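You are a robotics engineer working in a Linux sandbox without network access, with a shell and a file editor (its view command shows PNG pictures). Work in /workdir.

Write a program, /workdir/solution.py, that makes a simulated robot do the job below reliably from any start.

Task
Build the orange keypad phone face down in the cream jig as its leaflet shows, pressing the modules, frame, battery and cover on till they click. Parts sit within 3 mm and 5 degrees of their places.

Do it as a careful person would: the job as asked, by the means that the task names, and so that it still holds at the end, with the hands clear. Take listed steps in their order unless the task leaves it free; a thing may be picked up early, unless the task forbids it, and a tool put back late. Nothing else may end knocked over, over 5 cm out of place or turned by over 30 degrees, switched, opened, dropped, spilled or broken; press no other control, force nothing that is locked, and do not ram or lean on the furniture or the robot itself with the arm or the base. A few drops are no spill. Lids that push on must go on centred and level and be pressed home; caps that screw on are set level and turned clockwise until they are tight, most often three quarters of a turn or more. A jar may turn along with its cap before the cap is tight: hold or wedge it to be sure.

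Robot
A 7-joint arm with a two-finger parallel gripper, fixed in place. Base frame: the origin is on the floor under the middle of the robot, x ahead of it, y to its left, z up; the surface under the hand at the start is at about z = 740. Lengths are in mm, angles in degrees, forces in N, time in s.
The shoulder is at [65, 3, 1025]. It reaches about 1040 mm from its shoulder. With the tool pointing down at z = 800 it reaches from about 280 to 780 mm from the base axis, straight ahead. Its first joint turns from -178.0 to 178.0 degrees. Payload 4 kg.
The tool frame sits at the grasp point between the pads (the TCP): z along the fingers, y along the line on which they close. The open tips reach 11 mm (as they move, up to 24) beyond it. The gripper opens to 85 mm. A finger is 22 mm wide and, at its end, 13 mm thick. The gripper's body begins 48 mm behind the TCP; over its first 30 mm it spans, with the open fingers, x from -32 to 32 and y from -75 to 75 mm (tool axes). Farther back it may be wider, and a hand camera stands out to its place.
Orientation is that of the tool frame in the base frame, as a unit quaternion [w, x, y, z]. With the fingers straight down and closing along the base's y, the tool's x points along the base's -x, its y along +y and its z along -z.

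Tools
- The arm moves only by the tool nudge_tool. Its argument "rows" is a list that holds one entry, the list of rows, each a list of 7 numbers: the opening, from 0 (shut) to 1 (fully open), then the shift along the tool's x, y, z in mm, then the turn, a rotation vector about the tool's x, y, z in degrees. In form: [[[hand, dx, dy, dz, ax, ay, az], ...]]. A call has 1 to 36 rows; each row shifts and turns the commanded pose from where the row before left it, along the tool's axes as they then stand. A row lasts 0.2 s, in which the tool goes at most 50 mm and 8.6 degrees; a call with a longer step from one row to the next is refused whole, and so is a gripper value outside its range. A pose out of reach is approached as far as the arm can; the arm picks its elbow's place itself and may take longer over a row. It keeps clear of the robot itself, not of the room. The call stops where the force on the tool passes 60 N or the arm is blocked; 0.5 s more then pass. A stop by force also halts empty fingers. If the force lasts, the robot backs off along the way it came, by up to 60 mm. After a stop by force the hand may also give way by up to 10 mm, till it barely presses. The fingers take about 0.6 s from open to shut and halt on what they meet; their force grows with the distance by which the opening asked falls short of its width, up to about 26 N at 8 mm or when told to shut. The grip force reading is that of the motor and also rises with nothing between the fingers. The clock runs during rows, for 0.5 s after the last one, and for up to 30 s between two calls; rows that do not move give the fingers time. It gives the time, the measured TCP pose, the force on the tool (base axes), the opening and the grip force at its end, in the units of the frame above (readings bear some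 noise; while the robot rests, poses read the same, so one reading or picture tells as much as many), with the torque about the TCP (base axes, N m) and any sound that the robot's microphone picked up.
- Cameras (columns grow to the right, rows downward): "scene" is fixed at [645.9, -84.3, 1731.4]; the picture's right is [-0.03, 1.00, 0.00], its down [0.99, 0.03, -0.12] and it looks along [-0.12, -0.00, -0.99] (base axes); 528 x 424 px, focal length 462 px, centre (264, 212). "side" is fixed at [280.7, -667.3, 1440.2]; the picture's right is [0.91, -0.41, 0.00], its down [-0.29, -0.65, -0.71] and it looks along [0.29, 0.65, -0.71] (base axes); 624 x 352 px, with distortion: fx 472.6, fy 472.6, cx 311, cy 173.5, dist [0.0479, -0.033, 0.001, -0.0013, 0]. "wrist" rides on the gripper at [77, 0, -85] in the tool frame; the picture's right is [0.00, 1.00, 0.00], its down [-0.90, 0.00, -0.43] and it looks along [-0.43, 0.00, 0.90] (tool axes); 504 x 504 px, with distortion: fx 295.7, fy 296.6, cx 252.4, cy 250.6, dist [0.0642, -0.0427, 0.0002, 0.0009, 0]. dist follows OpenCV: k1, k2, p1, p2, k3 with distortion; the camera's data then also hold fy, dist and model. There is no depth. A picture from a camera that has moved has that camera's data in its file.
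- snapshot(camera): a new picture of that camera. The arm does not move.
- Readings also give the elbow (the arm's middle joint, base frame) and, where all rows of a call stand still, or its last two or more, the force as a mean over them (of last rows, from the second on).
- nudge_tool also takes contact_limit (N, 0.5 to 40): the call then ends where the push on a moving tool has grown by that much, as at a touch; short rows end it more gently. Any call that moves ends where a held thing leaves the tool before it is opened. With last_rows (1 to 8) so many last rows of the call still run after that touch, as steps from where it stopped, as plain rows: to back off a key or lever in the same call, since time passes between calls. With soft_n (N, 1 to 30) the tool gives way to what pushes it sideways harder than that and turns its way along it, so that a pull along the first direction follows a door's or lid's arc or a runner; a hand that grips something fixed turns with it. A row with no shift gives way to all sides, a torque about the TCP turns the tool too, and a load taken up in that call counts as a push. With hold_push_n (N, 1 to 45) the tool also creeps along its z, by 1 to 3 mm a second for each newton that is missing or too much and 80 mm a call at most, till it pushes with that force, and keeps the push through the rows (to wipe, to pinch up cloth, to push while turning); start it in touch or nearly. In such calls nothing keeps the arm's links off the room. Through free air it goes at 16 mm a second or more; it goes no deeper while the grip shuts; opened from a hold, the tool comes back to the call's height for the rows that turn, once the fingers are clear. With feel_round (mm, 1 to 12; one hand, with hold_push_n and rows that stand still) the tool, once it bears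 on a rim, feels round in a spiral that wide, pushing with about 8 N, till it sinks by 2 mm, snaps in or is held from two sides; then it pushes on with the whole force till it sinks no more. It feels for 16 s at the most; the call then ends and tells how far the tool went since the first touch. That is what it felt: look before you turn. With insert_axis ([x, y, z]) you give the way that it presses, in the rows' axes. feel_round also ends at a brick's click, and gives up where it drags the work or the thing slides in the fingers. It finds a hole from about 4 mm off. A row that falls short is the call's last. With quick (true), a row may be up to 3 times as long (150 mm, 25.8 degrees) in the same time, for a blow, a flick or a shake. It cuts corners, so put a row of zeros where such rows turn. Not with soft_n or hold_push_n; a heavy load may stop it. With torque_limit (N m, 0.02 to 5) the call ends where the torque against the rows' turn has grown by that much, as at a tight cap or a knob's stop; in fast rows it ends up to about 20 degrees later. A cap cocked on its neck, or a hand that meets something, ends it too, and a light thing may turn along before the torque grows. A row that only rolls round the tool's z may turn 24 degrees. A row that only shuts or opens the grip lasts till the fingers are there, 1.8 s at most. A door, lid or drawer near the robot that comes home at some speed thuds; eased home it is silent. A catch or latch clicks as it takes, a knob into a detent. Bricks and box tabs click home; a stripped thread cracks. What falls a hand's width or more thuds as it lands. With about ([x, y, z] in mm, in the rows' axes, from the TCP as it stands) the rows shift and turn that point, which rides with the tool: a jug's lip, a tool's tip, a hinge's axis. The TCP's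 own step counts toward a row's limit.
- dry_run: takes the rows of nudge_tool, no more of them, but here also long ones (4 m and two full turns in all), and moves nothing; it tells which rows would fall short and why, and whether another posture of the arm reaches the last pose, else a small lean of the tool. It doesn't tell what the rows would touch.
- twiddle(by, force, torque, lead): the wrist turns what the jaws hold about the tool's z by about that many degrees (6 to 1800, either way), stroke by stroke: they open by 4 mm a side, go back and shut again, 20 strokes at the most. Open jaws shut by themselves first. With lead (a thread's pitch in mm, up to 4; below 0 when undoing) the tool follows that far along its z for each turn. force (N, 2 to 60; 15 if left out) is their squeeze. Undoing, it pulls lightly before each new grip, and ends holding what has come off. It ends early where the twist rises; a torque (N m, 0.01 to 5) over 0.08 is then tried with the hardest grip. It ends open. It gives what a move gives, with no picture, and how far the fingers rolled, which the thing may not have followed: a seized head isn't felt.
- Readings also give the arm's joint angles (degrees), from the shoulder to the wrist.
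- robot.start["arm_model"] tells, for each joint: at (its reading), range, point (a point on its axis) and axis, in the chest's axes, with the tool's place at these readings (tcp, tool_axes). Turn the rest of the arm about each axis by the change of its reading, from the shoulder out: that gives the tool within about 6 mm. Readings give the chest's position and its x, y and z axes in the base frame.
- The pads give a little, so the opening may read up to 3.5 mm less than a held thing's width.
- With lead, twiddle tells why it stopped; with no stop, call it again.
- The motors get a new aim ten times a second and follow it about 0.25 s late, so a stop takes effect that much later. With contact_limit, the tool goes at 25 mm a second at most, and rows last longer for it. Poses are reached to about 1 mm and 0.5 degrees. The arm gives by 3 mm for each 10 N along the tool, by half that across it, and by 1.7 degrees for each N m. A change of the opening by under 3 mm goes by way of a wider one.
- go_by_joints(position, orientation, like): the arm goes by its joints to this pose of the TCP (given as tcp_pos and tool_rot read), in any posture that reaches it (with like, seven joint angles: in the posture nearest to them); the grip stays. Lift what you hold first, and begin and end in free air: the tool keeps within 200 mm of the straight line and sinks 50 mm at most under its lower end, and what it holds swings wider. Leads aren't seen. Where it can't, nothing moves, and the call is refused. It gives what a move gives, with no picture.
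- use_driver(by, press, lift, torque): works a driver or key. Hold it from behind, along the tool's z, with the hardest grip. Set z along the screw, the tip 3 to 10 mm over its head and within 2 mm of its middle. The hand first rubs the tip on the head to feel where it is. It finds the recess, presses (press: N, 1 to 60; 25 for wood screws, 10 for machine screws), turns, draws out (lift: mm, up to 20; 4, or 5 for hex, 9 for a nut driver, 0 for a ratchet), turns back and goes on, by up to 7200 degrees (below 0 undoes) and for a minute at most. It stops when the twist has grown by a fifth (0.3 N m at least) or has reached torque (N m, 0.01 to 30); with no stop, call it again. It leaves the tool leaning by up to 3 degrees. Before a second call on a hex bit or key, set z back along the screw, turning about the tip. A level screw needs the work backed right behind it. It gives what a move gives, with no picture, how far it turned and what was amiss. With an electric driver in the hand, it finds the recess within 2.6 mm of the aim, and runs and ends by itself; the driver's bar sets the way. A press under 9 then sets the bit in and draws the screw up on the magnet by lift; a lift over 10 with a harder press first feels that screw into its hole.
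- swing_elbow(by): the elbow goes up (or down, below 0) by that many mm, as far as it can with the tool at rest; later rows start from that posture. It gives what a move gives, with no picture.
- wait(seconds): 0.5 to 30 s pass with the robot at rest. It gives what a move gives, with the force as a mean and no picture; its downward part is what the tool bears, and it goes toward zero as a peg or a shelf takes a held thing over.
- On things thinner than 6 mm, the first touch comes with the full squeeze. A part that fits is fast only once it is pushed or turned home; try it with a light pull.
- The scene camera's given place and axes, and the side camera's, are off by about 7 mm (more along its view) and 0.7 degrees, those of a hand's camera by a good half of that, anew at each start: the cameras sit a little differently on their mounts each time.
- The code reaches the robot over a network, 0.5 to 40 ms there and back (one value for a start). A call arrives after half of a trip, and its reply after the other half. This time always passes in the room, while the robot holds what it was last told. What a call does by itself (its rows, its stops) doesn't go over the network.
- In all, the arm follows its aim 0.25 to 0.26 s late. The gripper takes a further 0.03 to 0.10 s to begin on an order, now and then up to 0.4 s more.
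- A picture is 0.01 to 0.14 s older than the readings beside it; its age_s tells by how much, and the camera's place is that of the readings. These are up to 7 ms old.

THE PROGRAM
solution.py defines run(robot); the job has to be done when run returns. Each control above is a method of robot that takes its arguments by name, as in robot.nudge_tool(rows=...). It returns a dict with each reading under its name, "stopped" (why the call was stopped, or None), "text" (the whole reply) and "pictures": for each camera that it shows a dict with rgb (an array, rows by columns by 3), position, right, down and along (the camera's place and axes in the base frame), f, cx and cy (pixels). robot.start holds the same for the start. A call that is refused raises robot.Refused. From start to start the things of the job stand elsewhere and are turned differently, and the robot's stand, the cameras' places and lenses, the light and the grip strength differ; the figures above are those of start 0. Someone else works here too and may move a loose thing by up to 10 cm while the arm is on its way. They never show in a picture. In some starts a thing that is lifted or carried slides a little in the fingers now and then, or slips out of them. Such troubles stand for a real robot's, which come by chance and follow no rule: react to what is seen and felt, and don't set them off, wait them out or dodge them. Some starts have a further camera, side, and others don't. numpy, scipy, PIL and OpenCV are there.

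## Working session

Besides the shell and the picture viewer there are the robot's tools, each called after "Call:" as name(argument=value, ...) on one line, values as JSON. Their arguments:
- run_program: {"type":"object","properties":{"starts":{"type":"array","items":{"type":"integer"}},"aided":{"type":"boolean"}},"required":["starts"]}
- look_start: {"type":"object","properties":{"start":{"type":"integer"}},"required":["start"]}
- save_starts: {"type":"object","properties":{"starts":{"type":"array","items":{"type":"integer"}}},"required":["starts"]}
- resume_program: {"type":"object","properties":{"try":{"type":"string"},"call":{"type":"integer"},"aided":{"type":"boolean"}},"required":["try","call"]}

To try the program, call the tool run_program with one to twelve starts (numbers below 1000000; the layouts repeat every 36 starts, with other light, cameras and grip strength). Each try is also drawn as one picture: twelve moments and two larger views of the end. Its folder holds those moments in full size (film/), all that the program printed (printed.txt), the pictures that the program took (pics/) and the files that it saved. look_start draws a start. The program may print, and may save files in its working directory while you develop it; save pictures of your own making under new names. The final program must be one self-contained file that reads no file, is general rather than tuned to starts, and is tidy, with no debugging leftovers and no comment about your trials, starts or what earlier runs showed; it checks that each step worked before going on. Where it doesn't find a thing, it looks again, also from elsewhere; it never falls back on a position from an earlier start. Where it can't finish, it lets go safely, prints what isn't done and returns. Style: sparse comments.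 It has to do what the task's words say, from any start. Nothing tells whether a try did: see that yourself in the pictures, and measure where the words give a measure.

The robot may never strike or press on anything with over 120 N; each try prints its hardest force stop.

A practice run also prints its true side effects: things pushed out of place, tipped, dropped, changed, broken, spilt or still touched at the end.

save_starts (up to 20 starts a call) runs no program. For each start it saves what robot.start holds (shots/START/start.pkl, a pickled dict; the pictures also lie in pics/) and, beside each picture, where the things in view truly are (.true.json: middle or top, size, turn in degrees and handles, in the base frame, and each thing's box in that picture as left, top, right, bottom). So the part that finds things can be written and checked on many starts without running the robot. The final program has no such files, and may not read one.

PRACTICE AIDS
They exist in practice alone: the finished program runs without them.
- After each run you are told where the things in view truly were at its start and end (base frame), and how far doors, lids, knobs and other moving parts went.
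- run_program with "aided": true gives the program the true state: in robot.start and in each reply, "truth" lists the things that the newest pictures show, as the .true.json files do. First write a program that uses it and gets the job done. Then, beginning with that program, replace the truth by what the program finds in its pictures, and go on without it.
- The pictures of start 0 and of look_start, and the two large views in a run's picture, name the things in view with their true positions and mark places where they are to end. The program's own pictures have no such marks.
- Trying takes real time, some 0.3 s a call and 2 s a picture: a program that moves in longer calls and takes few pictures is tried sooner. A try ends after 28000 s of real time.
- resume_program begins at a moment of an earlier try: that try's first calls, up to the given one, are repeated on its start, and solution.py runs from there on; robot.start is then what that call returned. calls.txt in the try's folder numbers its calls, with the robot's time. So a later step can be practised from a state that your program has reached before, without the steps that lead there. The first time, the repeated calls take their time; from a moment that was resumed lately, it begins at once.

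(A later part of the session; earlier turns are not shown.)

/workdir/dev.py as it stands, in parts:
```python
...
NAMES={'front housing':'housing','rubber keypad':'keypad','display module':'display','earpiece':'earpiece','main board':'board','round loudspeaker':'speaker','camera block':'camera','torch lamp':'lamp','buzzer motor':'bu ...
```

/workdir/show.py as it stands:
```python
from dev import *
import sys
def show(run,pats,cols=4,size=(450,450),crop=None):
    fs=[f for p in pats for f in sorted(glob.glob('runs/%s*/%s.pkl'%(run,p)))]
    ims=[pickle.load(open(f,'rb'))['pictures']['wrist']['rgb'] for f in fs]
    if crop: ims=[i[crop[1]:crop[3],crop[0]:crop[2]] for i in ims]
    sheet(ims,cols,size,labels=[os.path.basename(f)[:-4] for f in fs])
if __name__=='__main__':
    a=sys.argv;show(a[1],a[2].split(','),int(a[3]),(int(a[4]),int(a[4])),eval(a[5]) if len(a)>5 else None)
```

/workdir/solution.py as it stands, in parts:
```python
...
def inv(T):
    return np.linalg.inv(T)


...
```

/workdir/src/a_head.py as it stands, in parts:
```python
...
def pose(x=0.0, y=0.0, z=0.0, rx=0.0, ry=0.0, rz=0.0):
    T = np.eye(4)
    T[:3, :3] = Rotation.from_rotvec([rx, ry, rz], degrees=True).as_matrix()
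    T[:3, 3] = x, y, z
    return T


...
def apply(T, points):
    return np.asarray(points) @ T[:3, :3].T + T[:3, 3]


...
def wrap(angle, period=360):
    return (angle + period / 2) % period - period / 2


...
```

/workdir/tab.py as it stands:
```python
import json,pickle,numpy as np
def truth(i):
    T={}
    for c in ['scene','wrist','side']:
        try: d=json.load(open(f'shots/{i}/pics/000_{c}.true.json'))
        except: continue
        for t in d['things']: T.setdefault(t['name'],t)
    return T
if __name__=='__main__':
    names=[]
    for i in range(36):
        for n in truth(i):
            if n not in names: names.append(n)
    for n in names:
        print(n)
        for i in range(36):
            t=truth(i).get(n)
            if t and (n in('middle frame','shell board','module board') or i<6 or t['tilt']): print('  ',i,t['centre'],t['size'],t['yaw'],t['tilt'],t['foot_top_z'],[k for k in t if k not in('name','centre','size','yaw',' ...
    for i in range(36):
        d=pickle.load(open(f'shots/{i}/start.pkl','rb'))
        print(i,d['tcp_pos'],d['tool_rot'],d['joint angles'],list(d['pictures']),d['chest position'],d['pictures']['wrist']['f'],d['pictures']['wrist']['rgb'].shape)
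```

View /workdir/start0/pics/000_scene.png

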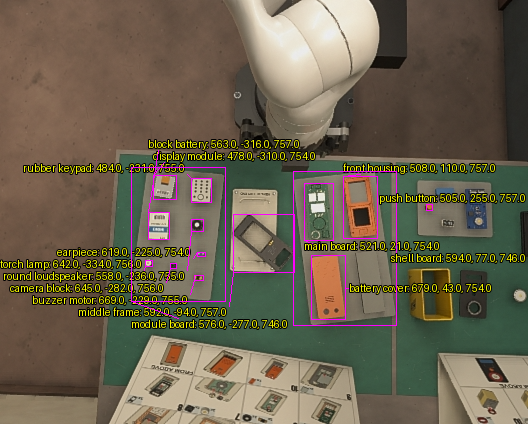

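```bash
cd /workdir; tail -n +150 runs/014_start1/printed.txt | cut -c1-170 | head -50; cat > t.py <<'E'
from dev import *
from tab import truth
for i in range(36):
    t=truth(i);sb=t.get('shell board');mb=t.get('module board')
    o='%2d '%i
    if sb:
        B=pose(*sb['centre'][:2],0,rz=sb['yaw'])
        o+='SB(%.0f %.0f %.0f) '%(*sb['centre'][:2],sb['yaw'])
        for n in ['front housing','main board','battery cover','middle frame']:
            if n in t:
                p=apply(inv(B),t[n]['centre']);o+='%s(%.0f %.0f %.0f) '%(NAMES[n][:3],p[0],p[1],wrap(t[n]['yaw']-sb['yaw']))
        f=t['middle frame'];o+=' fr abs(%.0f %.0f %.0f y%.0f t%.0f)'%(*f['centre'],f['yaw'],f['tilt'])
    if mb: o+=' MB(%.0f %.0f %.0f)'%(*mb['centre'][:2],mb['yaw'])
    print(o)
print(truth(0)['shell board'],truth(0)['module board'])
for i in range(0,36,6):
    t=truth(i);mb=t['module board'];B=pose(*mb['centre'][:2],0,rz=mb['yaw']);o=''
    for n in NAMES:
        if n in t and NAMES[n] not in('housing','board','cover','frame'):
            p=apply(inv(B),t[n]['centre']);o+='%s(%.0f %.0f %.0f) '%(NAMES[n][:3],p[0],p[1],wrap(t[n]['yaw']-mb['yaw']))
    print(i,o)
print(sorted({n for i in range(36) for n in truth(i)}))
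E
python t.py; python - <<'E'
import pickle
d=pickle.load(open('/workdir/shots/0/start.pkl','rb'))
print(d.keys());print(d['arm_model']);print(d['text'][:1500])
E
```

```text
    push15 (0.23 -0.49 -0.20 | 0.00 0.01 0.41)     tips 11.07 F [-4.4 -0.6 14.6] w 56.2  []
    push22 (0.23 -0.44 -0.30 | 0.11 0.01 0.41)     tips 10.97 F [-6.5 -1.2 21.3] w 56.2  []
    ease (0.23 -0.49 -0.10 | 0.23 0.01 0.30)     tips 11.17 F [-0.5  0.2  0.5] w 56.2  []
    open tips 11.94 F [ 0.   0.2 -0. ] w 60.1  []
    after (0.21 -0.40 0.00 | 0.00 0.00 0.27) 0.87
    after free (0.24 -0.18 -0.52 | 1.00 -0.22 0.31) 0.86
battery seen (565.11 -132.15 752.00 | 0.00 0.00 -88.58) 0.95
    pre (-0.01 -0.26 0.00 | 0.00 0.00 0.04) 0.96
    shut tips 10.21 F [ 0.1 -0.2  0.2] w 40.1  []
    lifted tips 33.91 F [-0.3 -0.1  0.2] w 40.1  []
    held (0.29 -0.21 0.00 | 0.00 0.00 0.23) 0.89
    held free (0.32 0.15 0.39 | 0.80 0.04 0.18) 0.91
    hover (0.04 -0.16 10.40 | -0.00 0.00 -0.09)     tips 24.91 F [ 1.2  0.6 -1.2] w 40.1  []
    push3 (0.03 -0.88 7.20 | -0.23 0.00 -0.09)     tips 21.71 F [-2.1 -0.2  1.2] w 40.1  []
    push3 (0.03 -0.88 6.80 | -0.23 0.00 -0.09)     tips 21.31 F [-2.9 -0.6  2. ] w 40.1  []
    push6 (-0.07 -0.78 3.00 | -0.23 0.00 -0.09)     tips 17.51 F [-3.2 -0.8  3.1] w 40.1  []
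    ease (-0.27 -0.83 3.30 | -0.35 0.00 -0.09)     tips 17.81 F [-2.4  0.4 -1. ] w 40.1  []
    open tips 18.77 F [-1.   0.  -0.2] w 44.6  []
    after (0.42 -1.16 0.00 | 0.00 0.00 0.06) 0.54
    after free (0.02 -0.57 3.07 | 1.12 -0.08 -0.03) 0.86
cover seen (703.31 202.53 751.40 | 0.00 0.00 -84.21) 0.93
    pre (-0.08 0.12 0.00 | 0.00 0.00 0.05) 0.86
    shut tips 5.49 F [-0.2  0.1  1.2] w 55.8  []
    lifted tips 29.79 F [-0.6  0.4 -0.2] w 55.8  []
    held (-0.27 0.13 0.00 | -0.00 -0.00 0.10) 0.89
    held free (-0.25 -0.02 -0.32 | -0.12 -0.38 0.10) 0.9
    hover (0.07 -0.47 4.80 | -0.35 -0.00 0.03)     tips 23.89 F [ 0.5  0.4 -0.3] w 55.8  []
    push3 (-0.08 0.02 0.30 | -0.12 -0.12 0.03)     tips 19.39 F [-0.   0.   1.2] w 55.8  ['heard: snap']
    push3 (-0.18 0.02 0.30 | -0.12 -0.12 0.03)     tips 19.39 F [-0.  -0.3  2.8] w 55.8  []
    push6 (-0.22 0.07 0.30 | -0.01 -0.01 0.03)     tips 19.39 F [-0.2  0.   5.3] w 55.8  []
    push10 (-0.22 0.17 0.20 | -0.01 -0.01 0.03)     tips 19.29 F [-1.3 -0.1  9.4] w 55.8  []
    push15 (-0.22 0.57 0.10 | -0.01 -0.01 0.03)     tips 19.19 F [-2.5 -0.5 14.4] w 55.8  []
    push22 (-0.12 0.67 0.10 | -0.01 -0.01 0.03)     tips 19.19 F [-5.1 -1.  21.4] w 55.8  []
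    ease (0.02 -0.08 0.40 | -0.12 -0.12 0.03)     tips 19.49 F [-0.5 -0.3  2.7] w 55.8  []
    open tips 19.69 F [0.2 0.3 0.6] w 60.3  []
    after (0.30 -0.29 0.00 | 0.00 0.00 -0.02) 0.95
    after free (0.29 -0.28 0.15 | 0.02 -1.68 -0.03) 0.97













 0 SB(594 77 -82) hou(-45 -81 0) boa(45 -80 -2) cov(45 79 0) fra(169 -26 44)  fr abs(592 -94 757 y-38 t4) MB(576 -277 -94)
 1 SB(619 240 -84) hou(-45 -80 0) boa(45 -80 -2) cov(46 80 0) fra(-44 80 0)  fr abs(694 292 759 y-84 t0) MB(577 -93 -93)
 2  MB(710 -120 -84)
 3 
 4 SB(575 26 -92) hou(-45 -81 0) boa(45 -80 -2) cov(45 80 0) fra(-39 116 142)  fr abs(692 61 759 y50 t0) MB(564 -285 -91)
 5  MB(676 -122 -79)
 6  MB(508 -196 -91)
 7 SB(687 156 -85) hou(-45 -80 0) boa(44 -81 -2) cov(46 79 0) fra(-88 97 5)  fr abs(776 252 754 y-80 t12) MB(681 -200 -90)
 8 SB(654 199 -99) hou(-45 -80 0) boa(45 -80 -2) cov(45 80 0) fra(101 -116 -157)  fr abs(524 117 755 y104 t9)
 9 SB(590 279 -96) hou(-45 -80 0) boa(45 -81 -2) cov(46 79 0) fra(187 134 125)  fr abs(704 79 751 y29 t4) MB(609 -106 -91)
10  MB(656 -75 -90)
11 SB(585 119 -93) hou(-46 -81 0) boa(44 -81 -2) cov(45 79 0) fra(147 56 -20)  fr abs(633 -31 754 y-113 t8) MB(605 -238 -105)
12  MB(649 -201 -95)
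13 SB(649 195 -92) hou(-45 -80 0) boa(45 -80 -2) cov(44 80 0) fra(-34 115 168)  fr abs(765 225 757 y76 t7) MB(652 -124 -78)
14 SB(616 73 -91) hou(-46 -80 0) boa(44 -80 -2) cov(46 80 0) fra(180 -144 -68)  fr abs(469 -104 753 y-159 t11)
15 SB(654 192 -92) hou(-45 -80 0) boa(45 -80 -2) cov(46 80 0) fra(-95 75 -177)  fr abs(732 284 753 y91 t13)
16 
17 SB(645 110 -90) hou(-45 -80 0) boa(45 -80 -2) cov(45 80 0) fra(116 -38 160)  fr abs(607 -6 754 y70 t3)
18  MB(688 -114 -95)
19 SB(650 173 -102) hou(-45 -81 0) boa(45 -80 -2) cov(44 80 0) fra(-65 112 -73)  fr abs(773 213 759 y-175 t0)
20 SB(595 110 -90) hou(-45 -80 0) boa(45 -80 -2) cov(45 80 0) fra(137 -98 -46)  fr abs(497 -27 756 y-136 t4) MB(577 -257 -97)
21 
22  MB(570 -241 -93)
23 
24 SB(655 189 -92) hou(-45 -80 0) boa(45 -80 -2) cov(46 80 0) fra(164 74 -178)  fr abs(723 23 753 y90 t8)
25 SB(606 228 -92) hou(-45 -80 0) boa(45 -79 -2) cov(45 81 0) fra(148 96 -170)  fr abs(697 77 751 y98 t4)
26  MB(652 -140 -91)
27  MB(568 -208 -84)
28 
29 SB(633 264 -86) hou(-46 -79 0) boa(45 -79 -2) cov(45 80 0) fra(-74 77 -12)  fr abs(705 343 756 y-98 t12) MB(663 -75 -93)
30 SB(631 113 -90) hou(-45 -80 0) boa(45 -80 -2) cov(45 80 0) fra(183 -99 7)  fr abs(532 -70 757 y-83 t2) MB(567 -220 -85)
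31 SB(591 283 -93) hou(-45 -80 0) boa(45 -80 -2) cov(44 80 0) fra(210 39 -97)  fr abs(619 71 756 y170 t2) MB(567 -114 -93)
32  MB(661 -216 -72)
33 SB(609 227 -81) hou(-44 -81 0) boa(46 -80 -2) cov(45 80 0) fra(153 -83 -7)  fr abs(551 63 756 y-88 t2)
34  MB(580 -191 -83)
35 SB(621 190 -89) hou(-45 -79 0) boa(45 -80 -2) cov(45 80 0) fra(235 8 -94)  fr abs(633 -45 754 y177 t4) MB(577 -208 -95)
{'name': 'shell board', 'centre': [594.0, 77.0, 746.0], 'size': [180.0, 312.0, 12.0], 'yaw': -82.0, 'tilt': 0, 'foot_top_z': [740.0, 752.0], 'box': [293, 171, 396, 325]} {'name': 'module board', 'centre': [576.0, -277.0, 746.0], 'size': [170.0, 272.0, 12.0], 'yaw': -94.0, 'tilt': 0, 'foot_top_z': [740.0, 752.0], 'box': [131, 167, 225, 301]}
0 key(-39 -95 3) dis(40 -95 -4) ear(-55 39 5) spe(-40 -21 0) cam(0 69 6) lam(52 70 0) buz(-54 89 -5) bat(40 -10 4) 
6 key(-39 -96 3) dis(41 -95 -4) ear(-55 39 5) spe(-40 -21 0) cam(-0 70 6) lam(52 70 0) buz(-56 89 -5) bat(40 -10 4) 
12 key(-41 -95 3) dis(40 -96 -4) ear(-55 40 5) spe(-40 -21 0) cam(-0 69 6) lam(52 70 0) buz(-55 90 -5) bat(40 -11 4) 
18 key(-40 -96 3) dis(40 -96 -4) ear(-56 39 5) spe(-40 -21 0) cam(-0 69 6) lam(51 70 0) buz(-55 90 -5) bat(40 -11 4) 
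dict_keys(['stopped', 'text', 'clock', 'tcp_pos', 'tool_rot', 'wrist_force', 'torque', 'width', 'grasp_force', 'joint angles', 'elbow', 'chest position', 'chest axes', 'pictures', 'arm_model'])
{'at': [121.47, -43.05, 82.89, 86.78, 43.09, 97.13, 145.44], 'range': [[-175.0, 175.0], [-126.0, 126.0], [-175.0, 175.0], [2.0, 145.0], [-175.0, 175.0], [-117.0, 117.0], [-175.0, 175.0]], 'point': [[60.0, 0.0, -128.4], [64.6, 2.8, 0.0], [145.0, -116.4, 153.7], [216.9, -235.3, 311.8], [384.3, -114.8, 342.3], [470.8, -55.1, 355.6], [471.0, -54.9, 188.1]], 'axis': [[0.0, 0.0, 1.0], [-0.8529, -0.522, 0.0], [-0.3563, 0.5822, -0.7308], [-0.4841, 0.5539, 0.6774], [-0.8179, -0.5615, -0.1255], [-0.5659, 0.8245, -0.0006], [-0.0015, -0.0003, 1.0]], 'slides': [False, False, False, False, False, False, False], 'tcp': [471.2, -54.9, 46.1], 'tool_axes': [[-1.0, 0.0017, -0.0015], [0.0017, 1.0, 0.0003], [0.0015, 0.0003, -1.0]]}
clock: 0.0
tcp_pos: [471.1, -55.0, 1071.0]
tool_rot: [0.001, 0.001, 1.0, 0.0]
wrist_force: [-0.6, -0.3, -0.4]
torque: [0.0, 0.0, 0.02]
width: 84.9
grasp_force: 0.0
joint angles: [121.5, -43.0, 82.9, 86.8, 43.1, 97.1, 145.4]
elbow: [216.2, -233.3, 1332.7]
chest position: [0.1, -0.1, 1024.8]
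chest axes: [[1.0, -0.0004, 0.0], [0.0004, 1.0, 0.0], [0.0, 0.0, 1.0]]Traceback (most recent call last):
  File "/workdir/t.py", line 17, in <module>
    t=truth(i);mb=t['module board'];B=pose(*mb['centre'][:2],0,rz=mb['yaw']);o=''
                  ~^^^^^^^^^^^^^^^^
KeyError: 'module board'
```

```bash
cd /workdir; df -h . | tail -1; du -sh runs; ls runs/014_start1 | head -80 | tr '\n' ' '; ls runs/014_start1/pics | head -5; grep -n -i "snap\b" runs/014_start1/calls.txt | head -3; sed -n 1,12p runs/014_start1/calls.txt | cut -c1-200; python - <<'E'
import pickle,glob
d=pickle.load(open(sorted(glob.glob('/workdir/runs/014_start1/*down_speaker.pkl'))[0],'rb'));print(d.keys(),d['arm'])
E
python show.py 014 '01_*,*down_housing*,*_look_earpiece*,*_look_lamp*' 3 500
```

```text
/dev/vda        252G  1.9G   80G   3% /
371M	runs
01_look_jig.pkl 02_look_housing.pkl 03_pre_housing.pkl 04_held_housing.pkl 05_down_housing.pkl 06_look_housing.pkl 07_look_keypad.pkl 08_pre_keypad.pkl 09_held_keypad.pkl 10_down_keypad.pkl 11_look_keypad.pkl 12_look_display.pkl 13_pre_display.pkl 14_held_display.pkl 15_down_display.pkl 16_look_display.pkl 17_look_earpiece.pkl 18_pre_earpiece.pkl 19_held_earpiece.pkl 20_down_earpiece.pkl 21_look_earpiece.pkl 22_look_board.pkl 23_pre_board.pkl 24_held_board.pkl 25_down_board.pkl 26_look_board.pkl 27_look_speaker.pkl 28_pre_speaker.pkl 29_held_speaker.pkl 30_down_speaker.pkl 31_look_speaker.pkl 32_look_camera.pkl 33_pre_camera.pkl 34_held_camera.pkl 35_down_camera.pkl 36_look_camera.pkl 37_look_lamp.pkl 38_pre_lamp.pkl 39_held_lamp.pkl 40_down_lamp.pkl 41_look_lamp.pkl 42_look_buzzer.pkl 43_pre_buzzer.pkl 44_held_buzzer.pkl 45_down_buzzer.pkl 46_look_buzzer.pkl 47_look_frame.pkl 48_pre_frame.pkl 49_held_frame.pkl 50_down_frame.pkl 51_look_frame.pkl 52_look_battery.pkl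 53_pre_battery.pkl 54_held_battery.pkl 55_down_battery.pkl 56_look_battery.pkl 57_look_cover.pkl 58_pre_cover.pkl 59_held_cover.pkl 60_down_cover.pkl 61_look_cover.pkl calls.txt film film.png pics printed.txt solution.py 000_scene.json
000_scene.png
000_side.json
000_side.png
000_wrist.json
1 9.0 s go_by_joints
2 11.4 s nudge_tool
3 11.4 s snapshot
4 14.9 s nudge_tool
5 14.9 s snapshot
6 18.3 s nudge_tool
7 19.6 s nudge_tool
8 20.9 s nudge_tool
9 22.1 s nudge_tool
10 23.2 s nudge_tool
11 24.3 s nudge_tool
12 25.4 s nudge_tool
dict_keys(['stopped', 'text', 'taken', 'truth', 'pictures', 'arm']) {'stopped': None, 'text': "clock: 435.7\ntcp_pos: [591.4, 85.1, 782.2]\ntool_rot: [0.003, 1.0, 0.002, 0.002]\nwrist_force: [-0.7, 0.2, 0.4]\ntorque: [-0.01, -0.05, -0.01]\nwidth: 23.9\ngrasp_force: 42.3\njoint angles: [7.1, 47.7, -3.5, 86.1, 4.0, 46.2, -12.0]\nelbow: [366.8, 33.9, 1307.3]\njoints allow a turn about the tool's z of: [210.0, -230.0]\nchest position: [0.2, 0.1, 1024.7]\nchest axes: [[1.0, 0.0, 0.0], [0.0, 1.0, 0.0], [0.0, 0.0, 1.0]]", 'clock': 435.7, 'tcp_pos': [591.4, 85.1, 782.2], 'tool_rot': [0.003, 1.0, 0.002, 0.002], 'wrist_force': [-0.7, 0.2, 0.4], 'torque': [-0.01, -0.05, -0.01], 'width': 23.9, 'grasp_force': 42.3, 'joint angles': [7.1, 47.7, -3.5, 86.1, 4.0, 46.2, -12.0], 'elbow': [366.8, 33.9, 1307.3], "joints allow a turn about the tool's z of": [210.0, -230.0], 'chest position': [0.2, 0.1, 1024.7], 'chest axes': [[1.0, 0.0, 0.0], [0.0, 1.0, 0.0], [0.0, 0.0, 1.0]], 'truth': [{'name': 'front housing', 'centre': [565.0, 85.0, 753.0], 'size': [56.0, 128.0, 10.0], 'yaw': -90.0, 'tilt': 0, 'foot_top_z': [748.0, 758.0]}, {'name': 'rubber keypad', 'centre': [484.0, -52.0, 755.0], 'size': [40.0, 50.0, 6.0], 'yaw': -90.0, 'tilt': 0, 'foot_top_z': [752.0, 758.0]}, {'name':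 'display module', 'centre': [587.0, 85.0, 752.0], 'size': [40.0, 46.0, 4.0], 'yaw': -90.0, 'tilt': 0, 'foot_top_z': [750.0, 754.0]}, {'name': 'earpiece', 'centre': [619.0, 85.0, 752.0], 'size': [16.0, 8.0, 4.0], 'yaw': -90.0, 'tilt': 0, 'foot_top_z': [750.0, 754.0]}, {'name': 'main board', 'centre': [565.0, 85.0, 756.0], 'size': [51.0, 118.0, 3.0], 'yaw': -90.0, 'tilt': 0, 'foot_top_z': [755.0, 758.0]}, {'name': 'round loudspeaker', 'centre': [591.0, 85.0, 759.0], 'size': [24.0, 24.0, 7.0], 'yaw': -90.0, 'tilt': 0, 'foot_top_z': [756.0, 763.0]}, {'name': 'camera block', 'centre': [647.0, -96.0, 756.0], 'size': [12.0, 12.0, 8.0], 'yaw': -87.0, 'tilt': 0, 'foot_top_z': [752.0, 760.0]}, {'name': 'torch lamp', 'centre': [645.0, -148.0, 756.0], 'size': [14.0, 14.0, 8.0], 'yaw': -93.0, 'tilt': 0, 'foot_top_z': [752.0, 760.0]}, {'name': 'buzzer motor', 'centre': [670.0, -42.0, 755.0], 'size': [18.0, 7.0, 5.0], 'yaw': -98.0, 'tilt': 0, 'foot_top_z': [752.0, 757.0]}, {'name': 'middle frame', 'centre': [694.0, 292.0, 759.0], 'size': [56.0, 128.0, 14.0], 'yaw': -84.0, 'tilt': 0, 'foot_top_z': [752.0, 766.0]}, {'name': 'block battery', 'centre': [565.0, -132.0, 757.0], 'size': [40.0, 56.0, 9.0], 'yaw': -89.0, 'tilt': 0, 'foot_top_z': [752.0, 761.0]}, {'name': 'battery cover', 'centre': [703.0, 203.0, 754.0], 'size': [56.0, 128.0, 4.0], 'yaw': -84.0, 'tilt': 0, 'foot_top_z': [751.0, 756.0]}, {'name': 'shell board', 'centre': [619.0, 240.0, 746.0], 'size': [180.0, 312.0, 12.0], 'yaw': -84.0, 'tilt': 0, 'foot_top_z': [740.0, 752.0]}, {'name': 'module board', 'centre': [577.0, -93.0, 746.0], 'size': [170.0, 272.0, 12.0], 'yaw': -93.0, 'tilt': 0, 'foot_top_z': [740.0, 752.0]}, {'name': 'keypad phone leaflet', 'centre': [928.0, 73.0, 873.0], 'size': [420.0, 193.0, 265.0], 'yaw': -91.0, 'tilt':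 0, 'foot_top_z': [740.0, 1005.0]}, {'name': 'power bank sleeve', 'centre': [685.0, 445.0, 781.0], 'size': [56.0, 98.0, 83.0], 'yaw': -87.0, 'tilt': 0, 'foot_top_z': [740.0, 823.0]}]}
```

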